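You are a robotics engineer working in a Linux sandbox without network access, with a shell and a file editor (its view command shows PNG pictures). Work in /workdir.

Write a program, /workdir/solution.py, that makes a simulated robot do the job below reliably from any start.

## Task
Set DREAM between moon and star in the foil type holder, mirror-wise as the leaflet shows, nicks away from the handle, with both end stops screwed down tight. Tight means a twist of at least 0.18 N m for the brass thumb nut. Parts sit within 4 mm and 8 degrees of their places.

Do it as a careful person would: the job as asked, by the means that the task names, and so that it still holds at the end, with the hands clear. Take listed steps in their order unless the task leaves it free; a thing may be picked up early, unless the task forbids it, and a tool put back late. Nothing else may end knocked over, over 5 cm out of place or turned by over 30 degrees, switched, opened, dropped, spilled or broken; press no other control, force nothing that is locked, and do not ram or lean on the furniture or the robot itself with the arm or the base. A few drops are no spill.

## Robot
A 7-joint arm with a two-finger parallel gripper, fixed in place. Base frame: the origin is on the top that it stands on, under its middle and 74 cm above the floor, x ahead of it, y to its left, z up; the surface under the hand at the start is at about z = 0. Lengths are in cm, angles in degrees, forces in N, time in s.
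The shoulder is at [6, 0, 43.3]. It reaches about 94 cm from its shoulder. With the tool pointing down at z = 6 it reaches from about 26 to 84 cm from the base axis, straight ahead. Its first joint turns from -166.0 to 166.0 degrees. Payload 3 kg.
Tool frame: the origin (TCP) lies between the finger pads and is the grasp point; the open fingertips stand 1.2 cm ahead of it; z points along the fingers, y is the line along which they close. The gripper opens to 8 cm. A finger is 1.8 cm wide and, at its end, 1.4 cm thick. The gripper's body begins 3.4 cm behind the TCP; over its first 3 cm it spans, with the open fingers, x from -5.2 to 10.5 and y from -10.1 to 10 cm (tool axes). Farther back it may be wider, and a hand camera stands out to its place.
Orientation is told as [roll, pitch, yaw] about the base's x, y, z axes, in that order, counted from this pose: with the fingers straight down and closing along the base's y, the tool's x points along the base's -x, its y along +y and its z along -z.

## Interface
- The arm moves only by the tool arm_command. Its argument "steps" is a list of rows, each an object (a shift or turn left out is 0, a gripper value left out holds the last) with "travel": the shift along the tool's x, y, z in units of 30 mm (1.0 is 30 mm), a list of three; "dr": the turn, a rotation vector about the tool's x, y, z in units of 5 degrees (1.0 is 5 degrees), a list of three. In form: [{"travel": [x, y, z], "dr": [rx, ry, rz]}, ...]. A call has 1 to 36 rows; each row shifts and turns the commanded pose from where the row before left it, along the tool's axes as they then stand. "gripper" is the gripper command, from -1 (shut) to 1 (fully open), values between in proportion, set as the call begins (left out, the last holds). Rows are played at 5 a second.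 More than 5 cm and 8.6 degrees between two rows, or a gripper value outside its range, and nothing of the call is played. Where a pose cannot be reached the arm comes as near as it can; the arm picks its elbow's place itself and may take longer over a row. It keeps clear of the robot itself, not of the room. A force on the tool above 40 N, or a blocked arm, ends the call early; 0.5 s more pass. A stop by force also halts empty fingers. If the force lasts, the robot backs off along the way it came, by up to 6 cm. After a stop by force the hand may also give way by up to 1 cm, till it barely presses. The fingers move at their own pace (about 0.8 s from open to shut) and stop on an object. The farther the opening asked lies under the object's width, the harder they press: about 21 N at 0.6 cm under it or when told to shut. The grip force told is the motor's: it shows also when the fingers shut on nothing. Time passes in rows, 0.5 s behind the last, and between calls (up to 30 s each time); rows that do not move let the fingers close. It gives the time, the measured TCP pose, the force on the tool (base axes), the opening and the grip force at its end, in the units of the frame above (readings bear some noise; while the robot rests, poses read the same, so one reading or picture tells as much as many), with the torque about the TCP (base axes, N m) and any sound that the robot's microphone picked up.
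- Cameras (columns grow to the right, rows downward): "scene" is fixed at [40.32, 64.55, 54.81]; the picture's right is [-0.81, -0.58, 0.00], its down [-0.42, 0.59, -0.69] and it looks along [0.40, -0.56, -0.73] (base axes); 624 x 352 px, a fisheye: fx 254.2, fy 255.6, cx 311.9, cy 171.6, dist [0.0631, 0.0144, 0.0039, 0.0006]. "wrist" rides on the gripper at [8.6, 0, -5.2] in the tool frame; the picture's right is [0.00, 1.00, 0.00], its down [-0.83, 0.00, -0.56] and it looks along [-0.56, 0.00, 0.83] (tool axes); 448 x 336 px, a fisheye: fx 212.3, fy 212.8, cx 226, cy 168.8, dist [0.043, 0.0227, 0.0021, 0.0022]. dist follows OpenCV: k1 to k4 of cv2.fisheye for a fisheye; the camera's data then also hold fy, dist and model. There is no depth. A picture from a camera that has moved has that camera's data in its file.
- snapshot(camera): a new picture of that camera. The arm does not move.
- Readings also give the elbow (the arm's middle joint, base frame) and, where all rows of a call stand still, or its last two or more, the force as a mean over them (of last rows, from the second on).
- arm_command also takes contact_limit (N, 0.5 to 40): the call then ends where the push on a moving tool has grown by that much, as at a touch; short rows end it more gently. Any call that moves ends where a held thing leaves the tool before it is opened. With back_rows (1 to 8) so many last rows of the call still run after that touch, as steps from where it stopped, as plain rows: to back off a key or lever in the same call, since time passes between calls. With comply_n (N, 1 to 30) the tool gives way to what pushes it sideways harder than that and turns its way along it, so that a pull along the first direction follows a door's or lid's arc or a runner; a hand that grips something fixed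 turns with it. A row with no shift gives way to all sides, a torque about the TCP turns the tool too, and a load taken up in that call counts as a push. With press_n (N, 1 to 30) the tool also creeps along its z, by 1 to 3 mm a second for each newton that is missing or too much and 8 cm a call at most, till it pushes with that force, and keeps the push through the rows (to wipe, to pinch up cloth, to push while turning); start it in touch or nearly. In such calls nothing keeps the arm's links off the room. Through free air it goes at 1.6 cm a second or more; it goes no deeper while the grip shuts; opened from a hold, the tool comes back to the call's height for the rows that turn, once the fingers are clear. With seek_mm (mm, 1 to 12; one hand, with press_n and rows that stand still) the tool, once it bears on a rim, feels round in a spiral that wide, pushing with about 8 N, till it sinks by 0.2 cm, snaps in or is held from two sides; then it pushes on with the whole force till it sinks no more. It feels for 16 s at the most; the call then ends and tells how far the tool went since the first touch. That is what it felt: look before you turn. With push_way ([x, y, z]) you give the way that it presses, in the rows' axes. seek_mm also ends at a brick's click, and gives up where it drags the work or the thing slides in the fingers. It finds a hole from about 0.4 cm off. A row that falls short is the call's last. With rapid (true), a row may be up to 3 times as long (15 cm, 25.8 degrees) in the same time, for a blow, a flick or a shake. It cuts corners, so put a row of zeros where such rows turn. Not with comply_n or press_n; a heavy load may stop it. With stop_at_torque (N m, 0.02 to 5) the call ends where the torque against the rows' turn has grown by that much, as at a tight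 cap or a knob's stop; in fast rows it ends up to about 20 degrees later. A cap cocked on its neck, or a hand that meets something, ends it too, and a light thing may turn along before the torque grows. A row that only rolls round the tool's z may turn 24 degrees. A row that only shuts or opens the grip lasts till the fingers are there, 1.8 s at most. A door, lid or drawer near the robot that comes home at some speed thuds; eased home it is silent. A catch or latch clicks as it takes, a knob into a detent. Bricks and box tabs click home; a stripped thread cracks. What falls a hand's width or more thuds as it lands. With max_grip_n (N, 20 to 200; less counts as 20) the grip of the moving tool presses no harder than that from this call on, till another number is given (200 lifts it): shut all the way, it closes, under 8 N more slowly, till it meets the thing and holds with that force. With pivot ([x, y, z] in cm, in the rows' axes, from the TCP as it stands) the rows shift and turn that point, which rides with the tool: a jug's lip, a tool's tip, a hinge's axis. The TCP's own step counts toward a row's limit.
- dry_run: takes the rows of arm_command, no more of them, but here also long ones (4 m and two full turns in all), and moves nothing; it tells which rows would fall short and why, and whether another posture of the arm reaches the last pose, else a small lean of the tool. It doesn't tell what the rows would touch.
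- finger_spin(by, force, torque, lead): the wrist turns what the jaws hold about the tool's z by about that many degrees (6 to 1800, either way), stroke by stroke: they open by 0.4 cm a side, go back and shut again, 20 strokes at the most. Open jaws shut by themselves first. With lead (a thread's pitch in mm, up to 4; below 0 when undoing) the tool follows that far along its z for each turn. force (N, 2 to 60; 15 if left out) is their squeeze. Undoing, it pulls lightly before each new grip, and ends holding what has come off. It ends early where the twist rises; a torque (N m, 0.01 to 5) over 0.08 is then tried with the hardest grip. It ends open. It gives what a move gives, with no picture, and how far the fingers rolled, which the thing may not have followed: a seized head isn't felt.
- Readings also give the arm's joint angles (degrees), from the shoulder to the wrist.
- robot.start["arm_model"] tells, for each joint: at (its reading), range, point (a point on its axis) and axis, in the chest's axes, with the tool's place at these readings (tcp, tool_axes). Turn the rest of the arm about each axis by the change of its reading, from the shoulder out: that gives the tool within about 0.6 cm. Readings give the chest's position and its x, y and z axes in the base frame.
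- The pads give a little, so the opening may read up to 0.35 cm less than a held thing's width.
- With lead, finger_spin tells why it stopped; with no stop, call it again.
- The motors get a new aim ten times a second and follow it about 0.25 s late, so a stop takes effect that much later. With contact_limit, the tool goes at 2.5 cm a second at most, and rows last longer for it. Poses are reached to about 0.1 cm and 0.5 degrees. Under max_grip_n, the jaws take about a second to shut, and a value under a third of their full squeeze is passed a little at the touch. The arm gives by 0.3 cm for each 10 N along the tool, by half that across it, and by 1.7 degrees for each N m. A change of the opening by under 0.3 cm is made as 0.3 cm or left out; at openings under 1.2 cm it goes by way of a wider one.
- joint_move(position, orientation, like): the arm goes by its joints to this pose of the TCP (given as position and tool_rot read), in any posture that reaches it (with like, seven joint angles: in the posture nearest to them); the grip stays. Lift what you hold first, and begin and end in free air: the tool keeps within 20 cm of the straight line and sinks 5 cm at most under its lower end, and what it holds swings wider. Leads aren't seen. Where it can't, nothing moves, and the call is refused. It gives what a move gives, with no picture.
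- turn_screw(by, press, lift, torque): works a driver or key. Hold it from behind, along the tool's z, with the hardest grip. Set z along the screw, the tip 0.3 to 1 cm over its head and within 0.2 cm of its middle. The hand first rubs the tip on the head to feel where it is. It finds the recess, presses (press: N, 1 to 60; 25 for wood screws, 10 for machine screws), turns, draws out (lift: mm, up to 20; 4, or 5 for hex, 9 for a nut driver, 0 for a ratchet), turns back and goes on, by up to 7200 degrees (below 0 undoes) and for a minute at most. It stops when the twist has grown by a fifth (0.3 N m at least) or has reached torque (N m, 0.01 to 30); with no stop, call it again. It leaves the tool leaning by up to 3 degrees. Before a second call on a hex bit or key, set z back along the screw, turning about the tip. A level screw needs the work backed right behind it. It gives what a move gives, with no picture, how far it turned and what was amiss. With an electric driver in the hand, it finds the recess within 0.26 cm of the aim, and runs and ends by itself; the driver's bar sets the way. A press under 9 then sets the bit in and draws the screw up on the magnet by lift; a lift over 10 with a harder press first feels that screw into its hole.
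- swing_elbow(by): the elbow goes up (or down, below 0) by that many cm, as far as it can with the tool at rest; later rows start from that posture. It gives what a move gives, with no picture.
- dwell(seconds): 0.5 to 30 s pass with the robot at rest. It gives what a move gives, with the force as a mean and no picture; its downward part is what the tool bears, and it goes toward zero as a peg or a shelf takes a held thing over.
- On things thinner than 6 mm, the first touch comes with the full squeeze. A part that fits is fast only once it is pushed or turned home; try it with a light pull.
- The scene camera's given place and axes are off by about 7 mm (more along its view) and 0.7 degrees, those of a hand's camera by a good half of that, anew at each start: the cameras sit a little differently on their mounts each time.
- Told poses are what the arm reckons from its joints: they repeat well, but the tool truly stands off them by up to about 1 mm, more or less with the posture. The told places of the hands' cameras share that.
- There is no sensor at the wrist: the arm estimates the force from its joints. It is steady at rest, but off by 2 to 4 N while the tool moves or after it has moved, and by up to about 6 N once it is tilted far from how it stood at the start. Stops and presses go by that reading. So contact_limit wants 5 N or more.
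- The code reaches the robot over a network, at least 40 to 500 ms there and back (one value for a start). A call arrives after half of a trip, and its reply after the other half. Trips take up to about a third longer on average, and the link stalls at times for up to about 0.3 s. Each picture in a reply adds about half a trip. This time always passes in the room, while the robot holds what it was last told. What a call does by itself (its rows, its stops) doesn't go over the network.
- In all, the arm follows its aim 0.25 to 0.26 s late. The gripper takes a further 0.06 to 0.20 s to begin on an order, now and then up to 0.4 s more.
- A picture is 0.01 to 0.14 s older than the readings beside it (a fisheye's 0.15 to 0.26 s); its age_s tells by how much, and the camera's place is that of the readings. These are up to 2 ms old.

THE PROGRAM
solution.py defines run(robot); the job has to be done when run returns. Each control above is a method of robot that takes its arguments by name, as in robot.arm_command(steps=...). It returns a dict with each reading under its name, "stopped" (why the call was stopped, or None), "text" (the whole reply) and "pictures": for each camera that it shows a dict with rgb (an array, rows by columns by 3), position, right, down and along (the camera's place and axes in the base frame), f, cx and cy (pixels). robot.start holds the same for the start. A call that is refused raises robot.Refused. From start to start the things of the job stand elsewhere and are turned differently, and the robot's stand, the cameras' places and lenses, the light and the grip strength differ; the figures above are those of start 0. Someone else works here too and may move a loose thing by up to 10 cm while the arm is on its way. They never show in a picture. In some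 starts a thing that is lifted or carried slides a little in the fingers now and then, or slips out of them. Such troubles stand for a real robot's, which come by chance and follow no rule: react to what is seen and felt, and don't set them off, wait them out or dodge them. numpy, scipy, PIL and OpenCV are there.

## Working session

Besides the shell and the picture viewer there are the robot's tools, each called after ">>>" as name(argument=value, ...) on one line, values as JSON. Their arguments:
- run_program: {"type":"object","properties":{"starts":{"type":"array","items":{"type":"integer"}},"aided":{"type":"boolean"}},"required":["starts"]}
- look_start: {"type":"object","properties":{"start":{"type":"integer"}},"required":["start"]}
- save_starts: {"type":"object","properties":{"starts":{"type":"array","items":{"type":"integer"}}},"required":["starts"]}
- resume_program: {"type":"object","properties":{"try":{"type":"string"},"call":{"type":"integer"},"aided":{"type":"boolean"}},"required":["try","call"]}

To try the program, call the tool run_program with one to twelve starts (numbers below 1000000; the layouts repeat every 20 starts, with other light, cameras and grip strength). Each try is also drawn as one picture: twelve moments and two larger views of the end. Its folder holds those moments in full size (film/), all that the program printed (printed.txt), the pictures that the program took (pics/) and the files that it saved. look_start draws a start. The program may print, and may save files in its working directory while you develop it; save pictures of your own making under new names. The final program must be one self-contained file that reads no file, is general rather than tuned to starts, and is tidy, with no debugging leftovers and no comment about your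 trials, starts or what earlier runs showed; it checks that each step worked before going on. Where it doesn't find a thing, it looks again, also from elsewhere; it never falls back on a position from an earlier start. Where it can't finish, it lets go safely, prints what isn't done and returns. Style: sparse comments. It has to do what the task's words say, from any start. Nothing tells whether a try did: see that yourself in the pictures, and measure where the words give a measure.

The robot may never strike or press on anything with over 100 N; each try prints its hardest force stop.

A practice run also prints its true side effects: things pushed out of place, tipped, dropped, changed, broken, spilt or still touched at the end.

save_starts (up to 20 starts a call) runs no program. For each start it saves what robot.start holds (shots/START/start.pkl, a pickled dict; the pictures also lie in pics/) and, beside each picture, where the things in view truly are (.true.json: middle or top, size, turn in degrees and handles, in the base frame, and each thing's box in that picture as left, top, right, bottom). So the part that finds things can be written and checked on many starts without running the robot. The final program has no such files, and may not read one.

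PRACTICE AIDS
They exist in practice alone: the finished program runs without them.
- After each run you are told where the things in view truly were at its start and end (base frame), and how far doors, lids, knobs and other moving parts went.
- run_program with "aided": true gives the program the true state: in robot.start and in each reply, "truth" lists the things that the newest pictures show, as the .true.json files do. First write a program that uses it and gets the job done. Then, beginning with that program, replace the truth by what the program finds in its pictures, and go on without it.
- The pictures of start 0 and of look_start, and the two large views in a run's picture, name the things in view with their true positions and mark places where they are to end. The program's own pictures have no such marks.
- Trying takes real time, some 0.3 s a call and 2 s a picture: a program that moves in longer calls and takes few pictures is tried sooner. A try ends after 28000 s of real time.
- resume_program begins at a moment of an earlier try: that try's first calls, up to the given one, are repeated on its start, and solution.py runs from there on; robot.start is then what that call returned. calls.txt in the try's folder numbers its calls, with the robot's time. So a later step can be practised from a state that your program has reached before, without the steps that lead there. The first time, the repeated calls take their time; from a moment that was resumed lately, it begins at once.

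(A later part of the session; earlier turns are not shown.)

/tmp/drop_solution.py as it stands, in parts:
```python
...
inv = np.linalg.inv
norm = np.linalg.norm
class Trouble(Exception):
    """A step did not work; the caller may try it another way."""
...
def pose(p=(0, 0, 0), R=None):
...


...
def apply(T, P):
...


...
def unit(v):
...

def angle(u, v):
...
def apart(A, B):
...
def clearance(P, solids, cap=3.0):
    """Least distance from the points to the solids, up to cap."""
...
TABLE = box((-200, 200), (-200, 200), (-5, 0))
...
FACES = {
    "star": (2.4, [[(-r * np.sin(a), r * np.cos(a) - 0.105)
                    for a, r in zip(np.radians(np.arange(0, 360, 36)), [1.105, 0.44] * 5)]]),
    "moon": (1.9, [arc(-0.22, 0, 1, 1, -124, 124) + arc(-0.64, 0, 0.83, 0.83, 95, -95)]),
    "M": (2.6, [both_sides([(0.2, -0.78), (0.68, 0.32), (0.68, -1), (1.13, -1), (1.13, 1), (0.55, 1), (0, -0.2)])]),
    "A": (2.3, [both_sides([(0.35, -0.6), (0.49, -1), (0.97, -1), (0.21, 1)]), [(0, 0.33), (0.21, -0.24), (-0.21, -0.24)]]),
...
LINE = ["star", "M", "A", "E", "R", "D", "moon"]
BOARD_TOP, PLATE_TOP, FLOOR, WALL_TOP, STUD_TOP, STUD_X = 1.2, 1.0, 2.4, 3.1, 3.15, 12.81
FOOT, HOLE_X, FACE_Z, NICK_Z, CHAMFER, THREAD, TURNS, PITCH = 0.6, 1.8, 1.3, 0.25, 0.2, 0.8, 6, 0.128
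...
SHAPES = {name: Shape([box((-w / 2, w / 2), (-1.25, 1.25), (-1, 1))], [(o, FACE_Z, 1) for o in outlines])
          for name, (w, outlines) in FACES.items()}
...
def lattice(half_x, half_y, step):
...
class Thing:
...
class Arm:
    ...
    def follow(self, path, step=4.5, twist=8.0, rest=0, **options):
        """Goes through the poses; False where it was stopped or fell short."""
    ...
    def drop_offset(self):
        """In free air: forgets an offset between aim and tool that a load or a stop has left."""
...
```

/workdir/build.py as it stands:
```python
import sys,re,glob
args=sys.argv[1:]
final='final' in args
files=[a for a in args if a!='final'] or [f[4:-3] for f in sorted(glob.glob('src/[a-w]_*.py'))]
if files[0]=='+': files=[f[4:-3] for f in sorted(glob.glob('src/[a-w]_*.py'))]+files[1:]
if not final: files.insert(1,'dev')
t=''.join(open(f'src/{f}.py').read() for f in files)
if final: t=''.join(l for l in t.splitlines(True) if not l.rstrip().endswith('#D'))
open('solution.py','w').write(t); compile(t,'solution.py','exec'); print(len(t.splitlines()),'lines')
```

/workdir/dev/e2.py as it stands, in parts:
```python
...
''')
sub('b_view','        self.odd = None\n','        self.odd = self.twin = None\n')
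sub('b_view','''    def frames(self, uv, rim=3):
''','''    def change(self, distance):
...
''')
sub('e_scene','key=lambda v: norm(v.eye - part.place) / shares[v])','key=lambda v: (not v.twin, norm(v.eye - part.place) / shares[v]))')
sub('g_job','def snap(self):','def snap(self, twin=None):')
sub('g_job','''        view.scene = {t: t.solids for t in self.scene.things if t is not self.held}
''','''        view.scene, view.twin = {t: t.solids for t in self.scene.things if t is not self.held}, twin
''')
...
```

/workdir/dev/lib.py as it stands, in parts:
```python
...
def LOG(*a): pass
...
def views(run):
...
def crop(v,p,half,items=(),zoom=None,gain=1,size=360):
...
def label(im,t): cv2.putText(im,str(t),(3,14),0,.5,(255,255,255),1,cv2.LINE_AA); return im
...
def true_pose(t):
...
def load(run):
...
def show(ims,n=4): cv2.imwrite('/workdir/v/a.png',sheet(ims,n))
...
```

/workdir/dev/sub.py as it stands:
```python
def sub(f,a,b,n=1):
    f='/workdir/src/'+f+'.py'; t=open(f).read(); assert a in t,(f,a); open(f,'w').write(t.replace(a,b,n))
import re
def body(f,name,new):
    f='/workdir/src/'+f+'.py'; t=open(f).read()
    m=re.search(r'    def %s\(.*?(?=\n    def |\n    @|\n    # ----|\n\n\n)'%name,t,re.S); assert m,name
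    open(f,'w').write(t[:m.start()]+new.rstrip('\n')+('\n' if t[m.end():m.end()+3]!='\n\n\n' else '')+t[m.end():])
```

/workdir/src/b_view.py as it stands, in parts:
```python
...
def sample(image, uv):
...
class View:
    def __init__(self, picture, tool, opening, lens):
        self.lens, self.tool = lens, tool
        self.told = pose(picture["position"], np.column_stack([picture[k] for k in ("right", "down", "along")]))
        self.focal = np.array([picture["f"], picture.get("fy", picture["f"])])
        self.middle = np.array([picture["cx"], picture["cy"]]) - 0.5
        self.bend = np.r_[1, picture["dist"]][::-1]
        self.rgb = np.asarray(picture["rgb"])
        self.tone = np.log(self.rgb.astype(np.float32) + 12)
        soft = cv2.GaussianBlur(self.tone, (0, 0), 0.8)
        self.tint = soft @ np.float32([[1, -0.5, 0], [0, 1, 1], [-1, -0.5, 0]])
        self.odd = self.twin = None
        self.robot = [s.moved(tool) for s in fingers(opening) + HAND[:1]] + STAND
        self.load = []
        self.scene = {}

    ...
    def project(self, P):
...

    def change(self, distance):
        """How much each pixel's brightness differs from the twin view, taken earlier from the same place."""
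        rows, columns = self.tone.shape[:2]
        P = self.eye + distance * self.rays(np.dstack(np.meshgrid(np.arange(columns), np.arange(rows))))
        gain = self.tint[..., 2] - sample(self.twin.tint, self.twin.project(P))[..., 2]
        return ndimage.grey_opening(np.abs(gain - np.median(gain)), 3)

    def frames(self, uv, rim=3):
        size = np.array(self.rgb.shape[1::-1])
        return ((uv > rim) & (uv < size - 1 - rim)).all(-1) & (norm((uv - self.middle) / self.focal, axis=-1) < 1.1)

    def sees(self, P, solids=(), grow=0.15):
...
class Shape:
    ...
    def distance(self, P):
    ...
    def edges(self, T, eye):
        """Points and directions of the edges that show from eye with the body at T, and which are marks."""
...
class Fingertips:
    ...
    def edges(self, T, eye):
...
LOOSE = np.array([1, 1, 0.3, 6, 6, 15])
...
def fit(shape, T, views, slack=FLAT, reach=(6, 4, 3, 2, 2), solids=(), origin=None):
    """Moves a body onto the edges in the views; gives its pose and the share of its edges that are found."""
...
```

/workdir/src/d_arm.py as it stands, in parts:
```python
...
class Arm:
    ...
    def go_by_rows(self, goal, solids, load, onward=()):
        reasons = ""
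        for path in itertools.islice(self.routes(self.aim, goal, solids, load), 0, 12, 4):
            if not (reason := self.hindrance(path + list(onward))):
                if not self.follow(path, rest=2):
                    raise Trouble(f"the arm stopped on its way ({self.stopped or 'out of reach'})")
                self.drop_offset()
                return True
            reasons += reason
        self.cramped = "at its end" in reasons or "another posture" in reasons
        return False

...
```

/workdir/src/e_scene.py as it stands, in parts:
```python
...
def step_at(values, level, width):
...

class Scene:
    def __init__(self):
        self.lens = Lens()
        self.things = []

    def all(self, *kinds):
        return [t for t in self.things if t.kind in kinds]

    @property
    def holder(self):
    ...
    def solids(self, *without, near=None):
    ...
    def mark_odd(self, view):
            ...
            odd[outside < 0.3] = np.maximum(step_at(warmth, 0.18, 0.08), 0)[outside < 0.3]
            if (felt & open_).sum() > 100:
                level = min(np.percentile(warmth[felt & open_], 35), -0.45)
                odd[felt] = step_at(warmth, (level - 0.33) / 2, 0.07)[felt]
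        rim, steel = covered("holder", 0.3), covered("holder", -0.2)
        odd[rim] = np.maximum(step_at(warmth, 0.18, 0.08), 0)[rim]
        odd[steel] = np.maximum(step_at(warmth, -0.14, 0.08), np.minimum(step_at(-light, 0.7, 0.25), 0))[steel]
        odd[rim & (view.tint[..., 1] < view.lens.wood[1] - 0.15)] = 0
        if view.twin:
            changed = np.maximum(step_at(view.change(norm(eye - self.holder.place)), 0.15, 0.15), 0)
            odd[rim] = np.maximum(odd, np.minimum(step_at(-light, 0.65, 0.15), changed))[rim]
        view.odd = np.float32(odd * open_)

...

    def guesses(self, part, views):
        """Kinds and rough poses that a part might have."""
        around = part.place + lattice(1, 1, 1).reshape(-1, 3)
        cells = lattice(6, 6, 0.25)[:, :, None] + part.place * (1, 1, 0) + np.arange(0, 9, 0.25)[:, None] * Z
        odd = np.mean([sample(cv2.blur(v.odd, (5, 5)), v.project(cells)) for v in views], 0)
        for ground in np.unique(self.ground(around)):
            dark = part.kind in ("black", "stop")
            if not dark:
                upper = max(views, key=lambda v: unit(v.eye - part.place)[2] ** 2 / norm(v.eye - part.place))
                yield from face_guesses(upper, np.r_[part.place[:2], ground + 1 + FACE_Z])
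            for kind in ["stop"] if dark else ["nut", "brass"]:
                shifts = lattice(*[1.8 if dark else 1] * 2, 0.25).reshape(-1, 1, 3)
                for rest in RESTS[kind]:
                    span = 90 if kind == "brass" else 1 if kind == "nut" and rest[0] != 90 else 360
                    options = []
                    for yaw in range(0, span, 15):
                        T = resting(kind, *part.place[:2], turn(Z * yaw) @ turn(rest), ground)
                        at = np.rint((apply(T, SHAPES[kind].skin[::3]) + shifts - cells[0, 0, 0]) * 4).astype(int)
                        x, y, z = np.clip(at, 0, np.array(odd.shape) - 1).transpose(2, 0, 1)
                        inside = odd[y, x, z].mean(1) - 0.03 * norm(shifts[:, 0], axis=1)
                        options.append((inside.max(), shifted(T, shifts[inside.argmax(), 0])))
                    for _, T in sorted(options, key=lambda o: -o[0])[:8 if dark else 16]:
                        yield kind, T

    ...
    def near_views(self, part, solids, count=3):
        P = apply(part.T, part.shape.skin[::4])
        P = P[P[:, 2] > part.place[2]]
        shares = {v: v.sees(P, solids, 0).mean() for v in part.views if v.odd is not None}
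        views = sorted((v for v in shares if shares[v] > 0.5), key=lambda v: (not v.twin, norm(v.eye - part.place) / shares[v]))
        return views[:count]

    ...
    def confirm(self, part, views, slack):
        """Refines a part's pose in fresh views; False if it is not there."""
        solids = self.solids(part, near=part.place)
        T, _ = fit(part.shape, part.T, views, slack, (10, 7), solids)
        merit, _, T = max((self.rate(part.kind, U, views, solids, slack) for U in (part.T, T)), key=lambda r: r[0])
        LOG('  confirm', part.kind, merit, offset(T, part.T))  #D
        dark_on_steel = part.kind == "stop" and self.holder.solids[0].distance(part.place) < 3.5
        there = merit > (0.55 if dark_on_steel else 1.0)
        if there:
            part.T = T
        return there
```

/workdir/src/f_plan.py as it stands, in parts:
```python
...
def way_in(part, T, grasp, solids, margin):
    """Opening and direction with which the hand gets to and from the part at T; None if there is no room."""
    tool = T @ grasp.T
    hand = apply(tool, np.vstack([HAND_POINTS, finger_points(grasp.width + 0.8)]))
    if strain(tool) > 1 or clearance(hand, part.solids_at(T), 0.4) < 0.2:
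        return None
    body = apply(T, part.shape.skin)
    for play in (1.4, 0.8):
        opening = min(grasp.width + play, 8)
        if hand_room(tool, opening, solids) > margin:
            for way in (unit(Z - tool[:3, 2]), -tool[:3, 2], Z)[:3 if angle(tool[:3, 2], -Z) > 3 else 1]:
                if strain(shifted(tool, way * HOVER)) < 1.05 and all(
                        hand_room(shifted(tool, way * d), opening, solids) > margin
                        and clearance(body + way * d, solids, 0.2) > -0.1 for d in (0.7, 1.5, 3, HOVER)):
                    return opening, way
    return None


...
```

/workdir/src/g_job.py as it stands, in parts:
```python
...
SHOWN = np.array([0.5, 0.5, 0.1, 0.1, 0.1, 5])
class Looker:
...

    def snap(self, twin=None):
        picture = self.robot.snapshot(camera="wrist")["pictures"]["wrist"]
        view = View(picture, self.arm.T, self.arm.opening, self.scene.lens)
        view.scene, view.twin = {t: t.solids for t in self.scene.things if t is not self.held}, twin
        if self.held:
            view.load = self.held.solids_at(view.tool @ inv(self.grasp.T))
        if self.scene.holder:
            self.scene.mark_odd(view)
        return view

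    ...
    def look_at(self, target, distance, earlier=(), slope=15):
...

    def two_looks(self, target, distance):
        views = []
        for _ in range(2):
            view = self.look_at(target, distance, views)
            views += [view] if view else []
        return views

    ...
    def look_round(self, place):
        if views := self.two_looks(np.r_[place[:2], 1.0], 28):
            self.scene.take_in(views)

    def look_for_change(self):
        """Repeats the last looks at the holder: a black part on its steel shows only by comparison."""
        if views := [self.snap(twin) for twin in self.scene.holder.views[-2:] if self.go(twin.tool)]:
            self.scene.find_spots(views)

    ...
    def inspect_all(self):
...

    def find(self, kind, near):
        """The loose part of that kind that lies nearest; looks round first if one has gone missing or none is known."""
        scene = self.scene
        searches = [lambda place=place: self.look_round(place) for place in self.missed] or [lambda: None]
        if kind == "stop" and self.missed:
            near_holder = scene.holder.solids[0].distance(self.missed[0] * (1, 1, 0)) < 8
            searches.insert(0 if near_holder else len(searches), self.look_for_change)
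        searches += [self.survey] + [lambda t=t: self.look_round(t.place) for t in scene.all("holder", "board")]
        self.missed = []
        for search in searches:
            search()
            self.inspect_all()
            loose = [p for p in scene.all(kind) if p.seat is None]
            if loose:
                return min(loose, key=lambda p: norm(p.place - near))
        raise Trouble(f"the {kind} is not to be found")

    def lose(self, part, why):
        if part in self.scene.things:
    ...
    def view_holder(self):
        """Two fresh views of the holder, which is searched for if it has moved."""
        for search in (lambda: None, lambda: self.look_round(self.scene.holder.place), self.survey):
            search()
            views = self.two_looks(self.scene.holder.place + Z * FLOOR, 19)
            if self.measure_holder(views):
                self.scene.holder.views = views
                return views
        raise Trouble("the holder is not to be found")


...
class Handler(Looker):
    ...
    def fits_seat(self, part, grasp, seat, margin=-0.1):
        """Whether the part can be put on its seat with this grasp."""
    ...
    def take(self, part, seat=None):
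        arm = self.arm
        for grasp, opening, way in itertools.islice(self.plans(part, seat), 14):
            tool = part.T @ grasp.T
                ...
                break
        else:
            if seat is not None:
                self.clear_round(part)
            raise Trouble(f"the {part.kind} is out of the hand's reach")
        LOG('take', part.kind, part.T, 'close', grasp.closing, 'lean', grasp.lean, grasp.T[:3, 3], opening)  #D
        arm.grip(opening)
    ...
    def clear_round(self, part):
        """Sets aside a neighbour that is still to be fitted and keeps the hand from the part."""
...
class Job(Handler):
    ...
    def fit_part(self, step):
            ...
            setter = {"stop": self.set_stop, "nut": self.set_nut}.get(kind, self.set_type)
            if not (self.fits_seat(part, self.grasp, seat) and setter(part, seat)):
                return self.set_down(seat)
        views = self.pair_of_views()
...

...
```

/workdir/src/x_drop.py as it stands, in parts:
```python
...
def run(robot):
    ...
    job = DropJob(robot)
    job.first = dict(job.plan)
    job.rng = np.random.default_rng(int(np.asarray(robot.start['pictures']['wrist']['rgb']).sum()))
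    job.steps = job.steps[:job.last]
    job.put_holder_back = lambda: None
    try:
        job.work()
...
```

```bash
cd /workdir && N=8 W=330 dev/lg 021_start122 628 636 '  id '; N=5 W=200 dev/lg 021_start122 177 186 '  id ';  N=5 W=250 dev/lg 021_start131 64 68 '  id '; sed -n '/^def fit/,/^def adjust/p' src/b_view.py | tail -9; grep -c . runs/021_start122/log.txt; awk -F'|' '$1>=176 && $1<=625' runs/021_start122/log.txt | grep -o "holder?.*\|board?.*" | tail -4
```

```text
629|244   mv 15 [7.56,31.76,9.26] [-0.12,0.0,-0.03] [0.1, -12.4, 0.1] F [-0.01,0.71,0.19] w 8.00 ASTRAY
629|244 TROUBLE the arm stopped on its way (out of reach)
631|244   mv 3 [7.56,31.76,9.26] [-0.12,-0.01,-0.03] [0.1, -12.4, 0.1] F [-0.17,1.19,0.62] w 8.00 ASTRAY
631|244 TROUBLE the arm stopped on its way (out of reach)
633|244   mv 3 [7.56,31.76,9.26] [-0.12,-0.01,-0.03] [0.1, -12.4, 0.1] F [-0.15,1.2,0.62] w 8.00 ASTRAY
633|244 TROUBLE the arm stopped on its way (out of reach)
635|244   mv 3 [7.56,31.76,9.26] [-0.12,-0.01,-0.03] [0.1, -12.4, 0.1] F [-0.15,1.19,0.63] w 8.00 ASTRAY
635|244 TROUBLE the arm stopped on its way (out of reach)
177|112   dry 35 [24.89,27.92,9.06] row 26, 27,  (row 26: joint 6, 7 at its end (1 is at the shoulder); short by 0.3 cm and 6.0 degrees; another posture of the arm reaches the last pose)
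178|112   dry 18 [24.89,27.92,9.06] row 14, 15 ( (row 14: joint 6, 7 at its end (1 is at the shoulder); short by 0.5 cm and 12.0 degrees; another posture of the arm reaches the last pose)
179|112   dry 35 [24.89,27.92,9.06] row 26, 27 ( (row 26: joint 6, 7 at its end (1 is at the shoulder); short by 0.1 cm and 3.0 degrees; another posture of the arm reaches the last pose)
180|112   dry 4 [24.34,42.5,19.0] row 3, 4 (ro (row 3: joint 5, 6 at its end (1 is at the shoulder); short by 3.0 cm and 0.0 degrees; another posture of the arm reaches the last pose)
181|112   dry 5 [24.34,42.5,19.0] row 3, 4 (ro (row 3: joint 5, 6 at its end (1 is at the shoulder); short by 3.0 cm and 0.0 degrees; another posture of the arm reaches the last pose)
64|39   mv 1 [25.96,26.2,7.07] [-0.03,0.02,0.02] [0.1, -0.2, -179.9] F [0.1,-0.7,0.2] w 6.20
65|39   mv 1 [25.96,26.2,2.57] [-0.04,0.0,-0.05] [0.2, -0.3, -179.9] F [0.9,-0.6,1.1] w 6.20 {'contact_limit': 9}
66|39   mv 1 [25.96,26.2,2.57] [-0.01,-0.09,-0.02] [0.1, -0.1, 180.0] F [0.1,-2.36,1.79] w 4.80 {'gripper': -1.0}
67|39   mv 27 [27.61,31.04,2.5] [-0.48,-1.0,0.16] [-0.1, 0.0, 171.8] F [-3.4,-3.2,3.3] w 4.80 stopped in row 21: the force on the tool passed its limit at 60 N (the ASTRAY
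68|39   mv 1 [27.13,30.04,2.66] [0.04,-0.1,0.03] [0.0, -0.1, 171.8] F [-0.18,-1.17,-0.51] w 6.40 {'gripper': 0.6000000000000001}
            error, sure, share, J, by_camera = edge_errors(view, shape, T, r, solids)
            H, g = normal_equations(error, sure * share / (1 + (error / (0.3 * r)) ** 2), J, by_camera)
            A, b = A + H, b + g
            found, total = found + (sure * share) @ np.exp(-error ** 2 / 2), total + share.sum()
        T = nudged(T, np.linalg.solve(A, b))
    return T, float(found / total)


def adjust(lens, things, reach=(3, 2, 2)):
506
```

```bash
cd /workdir; grep -h "passed its limit" runs/021_*/calls.txt runs/020_*/calls.txt | cut -c1-330; sed -n 66,68p runs/021_start131/calls.txt | cut -c1-200; for d in runs/01[89]_* runs/02[01]_*; do awk -v d=${d#runs/} '/ drag /{split($1,g,"|"); n++} /passed its limit/{split($1,c,"|"); if (c[1]-g[1]<10) {l=$0; sub(/.*in row /,"",l); sub(/: the force.* at /," ",l); sub(/ N.*/,"",l); printf "%s rows %s goal %s left %s row/N %s\n", d,$3,$4,$5,l}}' $d/log.txt; done; cat runs/01[89]_*/log.txt runs/02[01]_*/log.txt | grep -c " drag "
```

```text
66 131.6 s arm_command
67 136.6 s arm_command
68 137.8 s arm_command
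018_start101 rows 25 goal [20.03,35.17,2.51] left [-0.2,-2.23,0.18] row/N 15 52
019_start103 rows 27 goal [27.52,30.98,2.51] left [-0.07,-0.08,0.2] row/N 27 44
019_start108 rows 23 goal [34.11,29.17,2.51] left [-2.21,-2.19,0.18] row/N 11 40
019_start110 rows 33 goal [22.57,32.43,2.51] left [-0.47,-1.69,0.18] row/N 26 40
020_start115 rows 1 goal [25.86,26.06,2.6] left [-0.07,-0.1,0.07] row/N 1 40
020_start115 rows 22 goal [25.92,29.82,2.55] left [0.02,-2.22,0.13] row/N 13 40
020_start115 rows 21 goal [27.59,30.86,2.54] left [-0.31,-0.54,0.14] row/N 19 40
021_start122 rows 24 goal [38.08,29.24,2.5] left [-0.46,-0.57,0.16] row/N 21 40
021_start131 rows 27 goal [27.61,31.04,2.5] left [-0.48,-1.0,0.16] row/N 21 60
47
```

```bash
cd /workdir && for d in runs/01[0-7]_*; do [ -f $d/log.txt ] && { echo -n "${d#runs/} lift=$(grep -A32 'def drag_holder' $d/solution.py | grep -o 'Z \* 0\.[0-9]*' | head -1) : "; awk '/ drag /{split($1,g,"|"); printf "drag "} /passed its limit/{split($1,c,"|"); if (c[1]-g[1]<12) {l=$0; sub(/.*limit at /,"",l); sub(/ N.*/,"",l); printf "F%s ",l}} /  grip /{gr=$4} END{print "grip",gr}' $d/log.txt; }; done; for d in 018_start101 019_start103 019_start108 019_start110 020_start115 021_start122 021_start131; do grep -m1 "  grip " runs/$d/log.txt | awk -v d=$d '{printf "%s %s; ", d,$4}'; done; cat src/x_drag.py;  N=8 W=210 dev/lg 020_start115 60 66 xxx
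```

```text
010_start2 lift= : grip 
011_start2 lift= : grip 
012_start2 lift= : grip 
013_start100 lift= : drag F41 drag F40 drag grip 39.30
013_start103 lift= : drag F57 drag F43 drag F40 drag drag F40 drag grip 30.10
013_start104 lift= : drag F40 drag grip 23.40
013_start107 lift= : grip 
014_start100 lift=Z * 0.9 : drag F65 drag grip 39.40
014_start103 lift=Z * 0.9 : drag drag grip 29.70
014_start104 lift=Z * 0.9 : drag grip 24.00
014_start107 lift=Z * 0.9 : grip 41.80
015_start100 lift= : drag grip 39.30
015_start103 lift= : drag grip 29.70
015_start104 lift= : drag F48 grip 23.70
015_start107 lift= : grip 42.50
016_start104 lift= : grip 
017_start104 lift= : F40 grip 
018_start101 42.60; 019_start103 29.80; 019_start108 25.80; 019_start110 42.00; 020_start115 44.10; 021_start122 26.80; 021_start131 42.90; def run(robot):
    robot = Spy(robot)
    arm = Arm(robot)
    def H():
        t = [t for t in robot.snapshot(camera='wrist')['truth'] if 'holder' in t['name']][0]
        return flat(*t['centre'][:2], t['centre'][2]-1.7, t['yaw']) @ flat(0, -3.88, 0, 0), t.get('tilt')
    def rd(tag):
        r = arm.reply; h, tilt = H()
        print(tag, np.round(arm.T[:3,3],1), r['tool_rot'][2], r['contact_force'], r['torque'][2], 'H', np.round(h[:3,3],1), round(heading(h[:3,0])), tilt, (r['stopped'] or '')[50:70])
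    print(arm.reply['grip_force'])
    for tag, x, z, moves in (('low', 2.6, 1.4, [(0,4,0),(0,4,0),(3,0,0),(0,0,-10)]), ('block', 2.2, 2.4, [(0,0,10),(-3,0,0),(0,-4,0),(0,-4,0),(0,4,0)])):
        arm.grip(7.6); arm.move(shifted(arm.aim, Z*(6-arm.T[2,3])), rest=2); arm.drop_offset()
        T = H()[0] @ flat(x, 0, z, 0) @ pose(R=TOOL_DOWN)
        arm.follow([shifted(T, Z*3), T], contact_limit=9); arm.grip(0)
        for dx, dy, a in moves:
            T = shifted(T, (dx, dy, 0)) @ flat(0,0,0,-a)
            arm.move(T, step=.25, twist=1); rd(tag)
    arm.grip(8)
60|42   mv 1 [25.97,26.08,7.0] [-0.06,-0.05,0.05] [0.1, 0.1, 179.9] F [0.56,2.14,0.7] w 6.20 {'gripper': 0.55}
61|42   holder 0.59 [-0.11,-0.02,0.09,-0.03,-0.03,0.04] <[27.86,26.06,0.1] yaw 0.0>
62|42   mv 1 [25.86,26.06,7.1] [-0.04,-0.06,0.06] [0.1, 0.1, 179.9] F [0.1,0.6,-0.4] w 6.20
63|42   mv 1 [25.86,26.06,2.6] [-0.04,-0.03,0.05] [0.1, 0.1, 179.9] F [-0.1,2.2,2.8] w 6.20 {'contact_limit': 9}
64|42   mv 1 [25.86,26.06,2.6] [-0.07,-0.1,0.07] [0.3, 0.0, -179.9] F [-1.27,2.93,3.48] w 4.79 {'gripper': -1.0} stopped in row 1: the force on the tool passed its limit at 40 N (the 
65|42   mv 22 [25.92,29.82,2.55] [0.02,-2.22,0.13] [0.2, 0.0, 179.3] F [-2.6,-1.4,1.4] w 4.79 stopped in row 13: the force on the tool passed its limit at 40 N (the ASTRAY
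66|42   mv 1 [25.94,27.6,2.68] [-0.01,-0.09,0.01] [0.7, 0.2, 179.3] F [-0.94,-0.55,0.78] w 6.40 {'gripper': 0.6000000000000001}
```

```bash
cd /workdir/dev && cat > e3.py <<'EOF'
from sub import *
sub('e_scene','''        if view.twin:
            changed = np.maximum(step_at(view.change(norm(eye - self.holder.place)), 0.15, 0.15), 0)
            odd[rim] = np.maximum(odd, np.minimum(step_at(-light, 0.65, 0.15), changed))[rim]
''','')
sub('b_view','        self.odd = self.twin = None\n','        self.odd = None\n')
t=open('/workdir/src/b_view.py').read(); a=t.index('    def change(self'); b=t.index('    def frames(self'); open('/workdir/src/b_view.py','w').write(t[:a]+t[b:])
sub('e_scene','key=lambda v: (not v.twin, norm(v.eye - part.place) / shares[v]))','key=lambda v: norm(v.eye - part.place) / shares[v])')
sub('g_job','def snap(self, twin=None):','def snap(self):')
sub('g_job','''        view.scene, view.twin = {t: t.solids for t in self.scene.things if t is not self.held}, twin
''','''        view.scene = {t: t.solids for t in self.scene.things if t is not self.held}
''')
sub('g_job','''                self.scene.holder.views = views
''','')
sub('e_scene','''class Scene:
''','''def dark_dots(views, cells, count):
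    """Those of the cells at which two views or more show a small dark spot."""
    radii, depths = norm(lattice(8, 8, 1), axis=-1), []
    for view in views:
        light, uv = view.tint[..., 2].copy(), view.project(cells)
        around = np.max([cv2.erode(light, np.uint8(np.abs(radii - r) < 0.5)) for r in (4, 5.5, 7.5)], 0)
        depths.append(sample(cv2.blur(np.clip(around - light, 0, 0.5), (3, 3)), uv) * view.frames(uv))
    score = np.sort(depths, 0)[:-1].sum(0)
    for _ in range(count):
        if score.max() > 0.05:
            yield cells[score.argmax()]
            score[norm(cells - cells[score.argmax()], axis=1) < 1] = 0


def stops_round(hole_place, views, count):
    """The poses of a stop with its hole at that place whose edges meet the most edges in the views."""
    shape, pivot = SHAPES["stop"], np.array([HOLE_X, 0, FOOT - 1.3])
    angles = np.array(list(itertools.product(range(-24, 25, 8), range(-30, 31, 6), range(0, 360, 4))))
    turns, score = Rotation.from_euler("xyz", angles, degrees=True).as_matrix(), np.zeros(len(angles))
    upper = np.flatnonzero(shape.P[:, 2] > -1)[::4]
    P, D = ((vectors @ turns.transpose(0, 2, 1)) for vectors in (shape.P[upper] - pivot, shape.D[upper]))
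    for view in views:
        uv = view.project(hole_place + P)
        along = unit(view.project(hole_place + P + 0.05 * D) - uv)
        slope = sample(np.dstack(np.gradient(cv2.GaussianBlur(view.tint[..., 2], (0, 0), 0.8))), uv)
        score += np.minimum(np.abs((slope * along) @ (1, -1)), 0.03).mean(1)
    for _ in range(count):
        R = turns[score.argmax()]
        yield pose(hole_place - R @ pivot, R)
        score[(turns * R).sum((1, 2)) > 2.9] = 0


class Scene:
''')
sub('e_scene','''    def guesses(self, part, views):
''','''    def find_stop_on_holder(self, views):
        """Black on steel hardly stands out, so a stop that has fallen on the holder is sought by its hole and its edges."""
        holder = self.holder
        cells = apply(holder.T, (lattice(18, 8, 0.2)[:, :, None] + np.arange(0.6, 6, 0.2)[:, None] * Z).reshape(-1, 3))
        studs = apply(holder.T, [(side * STUD_X, 0, z) for side in (-1, 1) for z in np.linspace(PLATE_TOP + FOOT, STUD_TOP, 4)])
        others = self.solids(holder, *self.all("black"))
        holes = [p for p in [*dark_dots(views, cells, 5), *studs] if clearance(p[None], others, 1) > 0.5]
        fits = [fit(SHAPES["stop"], T, views, LOOSE, (4, 3, 2, 2), holder.solids + others)
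                for p in holes for T in stops_round(p, views, 5)]
        T, found = max(fits, key=lambda result: result[1], default=(None, 0))
        LOG('  on holder', found, T)  #D
        self.fits = fits  #D
        if found > 0.45:
            self.things = [t for t in self.things if t.kind not in ("black", "stop") or t.seat is not None or norm(t.place - T[:3, 3]) > 3.5]
            self.things.append(Thing("stop", T, views))
            self.things[-1].slack = LOOSE

    def guesses(self, part, views):
''')
EOF
python3 e3.py
cat > k3.py <<'EOF'
from lib import *
import time
ims=[]; part=int(sys.argv[1])
for run in sorted(glob.glob('/workdir/runs/021_*'))[part::2]:
    run=run.split('/')[-1]
    V=load(run); L=open(f'/workdir/runs/{run}/log.txt').read().splitlines()
    takes=[int(l.split('|')[0]) for l in L if '  grip ' in l or 'not between' in l]+[9999]
    drops=[int(l.split('|')[0]) for l in L if ' DROP ' in l]
    for c in drops+[20]:
        end=min(t for t in takes if t>c)-3
        ks=[k for k in sorted(V) if c<k<min(end,c+45)]
        H=true_pose([t for k in ks[::-1] for t in V[k].truth if 'holder' in t['name']][0])
        st=[t for k in ks for t in V[k].truth if 'end stop' in t['name'] and (lambda p:abs(p[0])<20 and abs(p[1])<10 and not (abs(p[0]-11)<.3 and abs(p[1])<.2 and p[2]<2.4))(apply(inv(H),t['centre']))]
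        st=list({tuple(t['centre']):t for t in st}.values())
        at=np.array(st[0]['centre']) if st else H[:3,3]
        if c==20: ks=[k for k in ks if any('holder' in t['name'] and norm(true_pose(t)[:3,3]-H[:3,3])<.1 for t in V[k].truth)]
        vs=[V[k] for k in ks if V[k].sees(at+lattice(2,2,1).reshape(-1,3)).mean()>.7 and 15<norm(V[k].eye-at)<31 and unit(V[k].eye-at)[2]>.65][:3]
        if len(vs)<2: print(run,c,'few'); continue
        sc=Scene(); sc.things=[Thing('holder',fit(SHAPES['holder'],H,vs,SHOWN)[0])]; t0=time.time(); sc.find_stop_on_holder(vs)
        F=sorted(sc.fits,key=lambda r:-r[1]); T=F[0][0]
        riv=max(f for U,f in F if apart(U,T)[0]>1 or apart(U,T)[1]>25)
        print(run[-3:],c,[round(norm(v.eye-at)) for v in vs],'found %.2f rival %.2f'%(F[0][1],riv),[(np.round(T[:3,3]-t['centre'],1).tolist(),t['tilt']) for t in st],round(angle(T[:3,2],Z)),'%.0fs'%(time.time()-t0))
        ims.append(label(crop(vs[0],T[:3,3],55,[(SHAPES['stop'],T)],gain=1.6,size=190),f'{run[-3:]}@{c}'))
pickle.dump(ims,open(f'/tmp/k3_{part}.pkl','wb'))
EOF
cat > k3.sh <<'EOF'
cd /workdir/dev; export OMP_NUM_THREADS=1 OPENBLAS_NUM_THREADS=1; python3 k3.py 0 > /tmp/k0 2>&1 & python3 k3.py 1 > /tmp/k1 2>&1; wait; cat /tmp/k0 /tmp/k1 | tail -24
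python3 -c "
from lib import *
show(pickle.load(open('/tmp/k3_0.pkl','rb'))+pickle.load(open('/tmp/k3_1.pkl','rb')),7)"
EOF
bash k3.sh
```

```text
122 84 [20, 17] found 0.78 rival 0.54 [([0.1, 0.0, -0.0], 17)] 17 4s
021_start122 138 few
021_start122 20 few
021_start129 90 few
129 20 [19, 19] found 0.36 rival 0.34 [] 41 3s
021_start137 73 few
021_start137 100 few
137 20 [19, 19] found 0.43 rival 0.27 [] 5 2s
128 85 [24, 22] found 0.39 rival 0.39 [([0.3, 0.7, 0.7], 90)] 26 3s
021_start128 156 few
128 20 [20, 20] found 0.37 rival 0.34 [] 36 3s
131 107 [17, 20] found 0.67 rival 0.61 [([-0.0, -0.0, 0.2], 18)] 13 3s
131 149 [25, 26] found 0.79 rival 0.77 [([-0.0, 0.0, -0.2], 29), ([-14.6, 4.8, -0.7], 18)] 30 3s
131 20 [19, 19] found 0.39 rival 0.31 [] 40 2s
021_start138 73 few
138 116 [24, 26] found 0.82 rival 0.61 [([-0.0, 0.0, -0.0], 0), ([-1.0, 3.3, -0.0], 0)] 1 3s
138 20 [19, 19] found 0.49 rival 0.46 [] 35 3s
```

View /workdir/v/a.png

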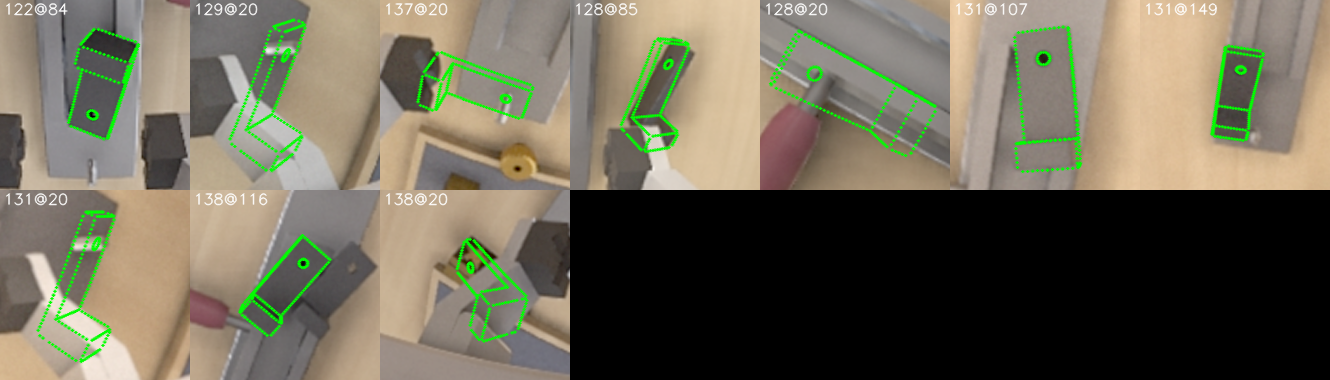

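```bash
cd /workdir/dev && cat > e4.py <<'EOF'
from sub import *
sub('e_scene','''        T, found = max(fits, key=lambda result: result[1], default=(None, 0))
''','''        fits = [(T, found) for T, found in fits if -0.5 < clearance(apply(T, SHAPES["stop"].skin), holder.solids + [TABLE], 1) < 0.5]
        T, found = max(fits, key=lambda result: result[1], default=(None, 0))
''')
sub('e_scene','if found > 0.45:\n            self.things =','if found > 0.53:\n            self.things =')
sub('e_scene','self.holder.solids[0].distance(part.place) < 3.5','self.holder.solids[0].distance(part.place * (1, 1, 0)) < 3')
body('g_job','two_looks','''    def looks(self, target, distance, count=2):
        views = []
        for _ in range(count):
            view = self.look_at(target, distance, views)
            views += [view] if view else []
        return views
''')
sub('g_job','self.two_looks(','self.looks(',99)
body('g_job','look_for_change','''    def look_for_stop(self, near):
        scene = self.scene
        for place in sorted(apply(scene.holder.T, [(x, 0, FLOOR) for x in (-9, 0, 9)]), key=lambda p: norm(p - near)):
            if len(scene.all("stop")) < 2 and len(views := self.looks(place, 19, 3)) > 1:
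                scene.find_stop_on_holder(views)
''')
body('g_job','find','''    def find(self, kind, near):
        """The loose part of that kind that lies nearest; looks round first if one has gone missing or none is known."""
        scene, missed, self.missed = self.scene, self.missed, []
        searches = [lambda place=place: self.look_round(place) for place in missed] or [lambda: None]
        searches += [self.survey] + [lambda t=t: self.look_round(t.place) for t in scene.all("holder", "board")]
        if kind == "stop":
            fell_there = missed and scene.holder.solids[0].distance(missed[0] * (1, 1, 0)) < 7
            searches.insert(0 if fell_there else len(searches), lambda: self.look_for_stop([*missed, near][0]))
        for search in searches:
            search()
            self.inspect_all()
            loose = [p for p in scene.all(kind) if p.seat is None]
            if loose and (not missed or kind in FACES or len(scene.all(kind)) > 1):
                break
        if not loose:
            raise Trouble(f"the {kind} is not to be found")
        return min(loose, key=lambda p: norm(p.place - near))
''')
sub('g_job','''                self.clear_round(part)
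            raise Trouble(f"the {part.kind} is out of the hand's reach")
''','''                self.clear_round(part)
            raise self.lose(part, "is out of the hand's reach")
''')
sub('g_job','''            if not (self.fits_seat(part, self.grasp, seat) and setter(part, seat)):
''','''            if part.slack is LOOSE or not (self.fits_seat(part, self.grasp, seat) and setter(part, seat)):
''')
sub('f_plan','''    body = apply(T, part.shape.skin)
''','''    body, overlap = apply(T, part.shape.skin), 0.3 if part.slack is LOOSE else 0.1
''')
sub('f_plan','solids, 0.2) > -0.1 for d','solids, 0.2) > -overlap for d')
sub('d_arm','''                if not self.follow(path, rest=2):
                    raise Trouble(f"the arm stopped on its way ({self.stopped or 'out of reach'})")
                self.drop_offset()
                return True
''','''                if self.follow(path, rest=2):
                    self.drop_offset()
                    return True
                if self.stopped:
                    raise Trouble(f"the arm {self.stopped}")
                self.cramped = True
                return False
''')
EOF
python3 e4.py; sed -i 's/15<norm(V\[k\].eye-at)<31 and unit(V\[k\].eye-at)\[2\]>.65/12<norm(V[k].eye-at)<31 and unit(V[k].eye-at)[2]>.5/; s/riv=max(f for U,f in F if apart(U,T)\[0\]>1 or apart(U,T)\[1\]>25)/riv=max([f for U,f in F if apart(U,T)[0]>1 or apart(U,T)[1]>25]+[0])/; s/F=sorted(sc.fits,key=lambda r:-r\[1\])/F=sorted(sc.fits+[(H,0)],key=lambda r:-r[1])/' k3.py; bash k3.sh; grep -n two_looks ../src/*.py ../dev/t*.py | head -3
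```

```text
122 84 [20, 17, 14] found 0.73 rival 0.41 [([0.1, 0.1, -0.0], 17)] 17 4s
122 138 [19, 13, 16] found 0.48 rival 0.40 [([0.2, 0.2, 1.8], 170)] 3 4s
021_start122 20 few
129 90 [22, 13, 13] found 0.77 rival 0.40 [([0.0, -0.0, -0.0], 21)] 21 4s
129 20 [19, 19, 14] found 0.24 rival 0.23 [] 25 4s
137 73 [23, 14, 12] found 0.78 rival 0.39 [([0.0, 0.0, -0.0], 0)] 1 4s
137 100 [14, 14] found 0.70 rival 0.68 [([0.1, 0.2, 0.0], 23)] 22 2s
137 20 [19, 19] found 0.43 rival 0.27 [] 5 2sk3.sh: line 1:  6897 Killed                     python3 k3.py 1 > /tmp/k1 2>&1
```

```bash
cd /workdir && python3 - <<'EOF'
t=open('src/x_drop.py').read()
t=t.replace("""    job.first = dict(job.plan)
""","").replace("""    job.steps = job.steps[:job.last]
    job.put_holder_back = lambda: None
""","""    job.plan = {'stop': 2, 'nut': 2, **{k: 1 for k in job.rng.choice(LINE, 3, replace=False)}}
    job.first = dict(job.plan)
""")
open('src/x_drop.py','w').write(t)
EOF
python3 build.py + x_drop; rm -f runs/021_start131/shots.pkl runs/021_start128/shots.pkl; df -h /workdir | tail -1
```

```text
2203 lines
/dev/vda        252G  4.8G   77G   6% /
```

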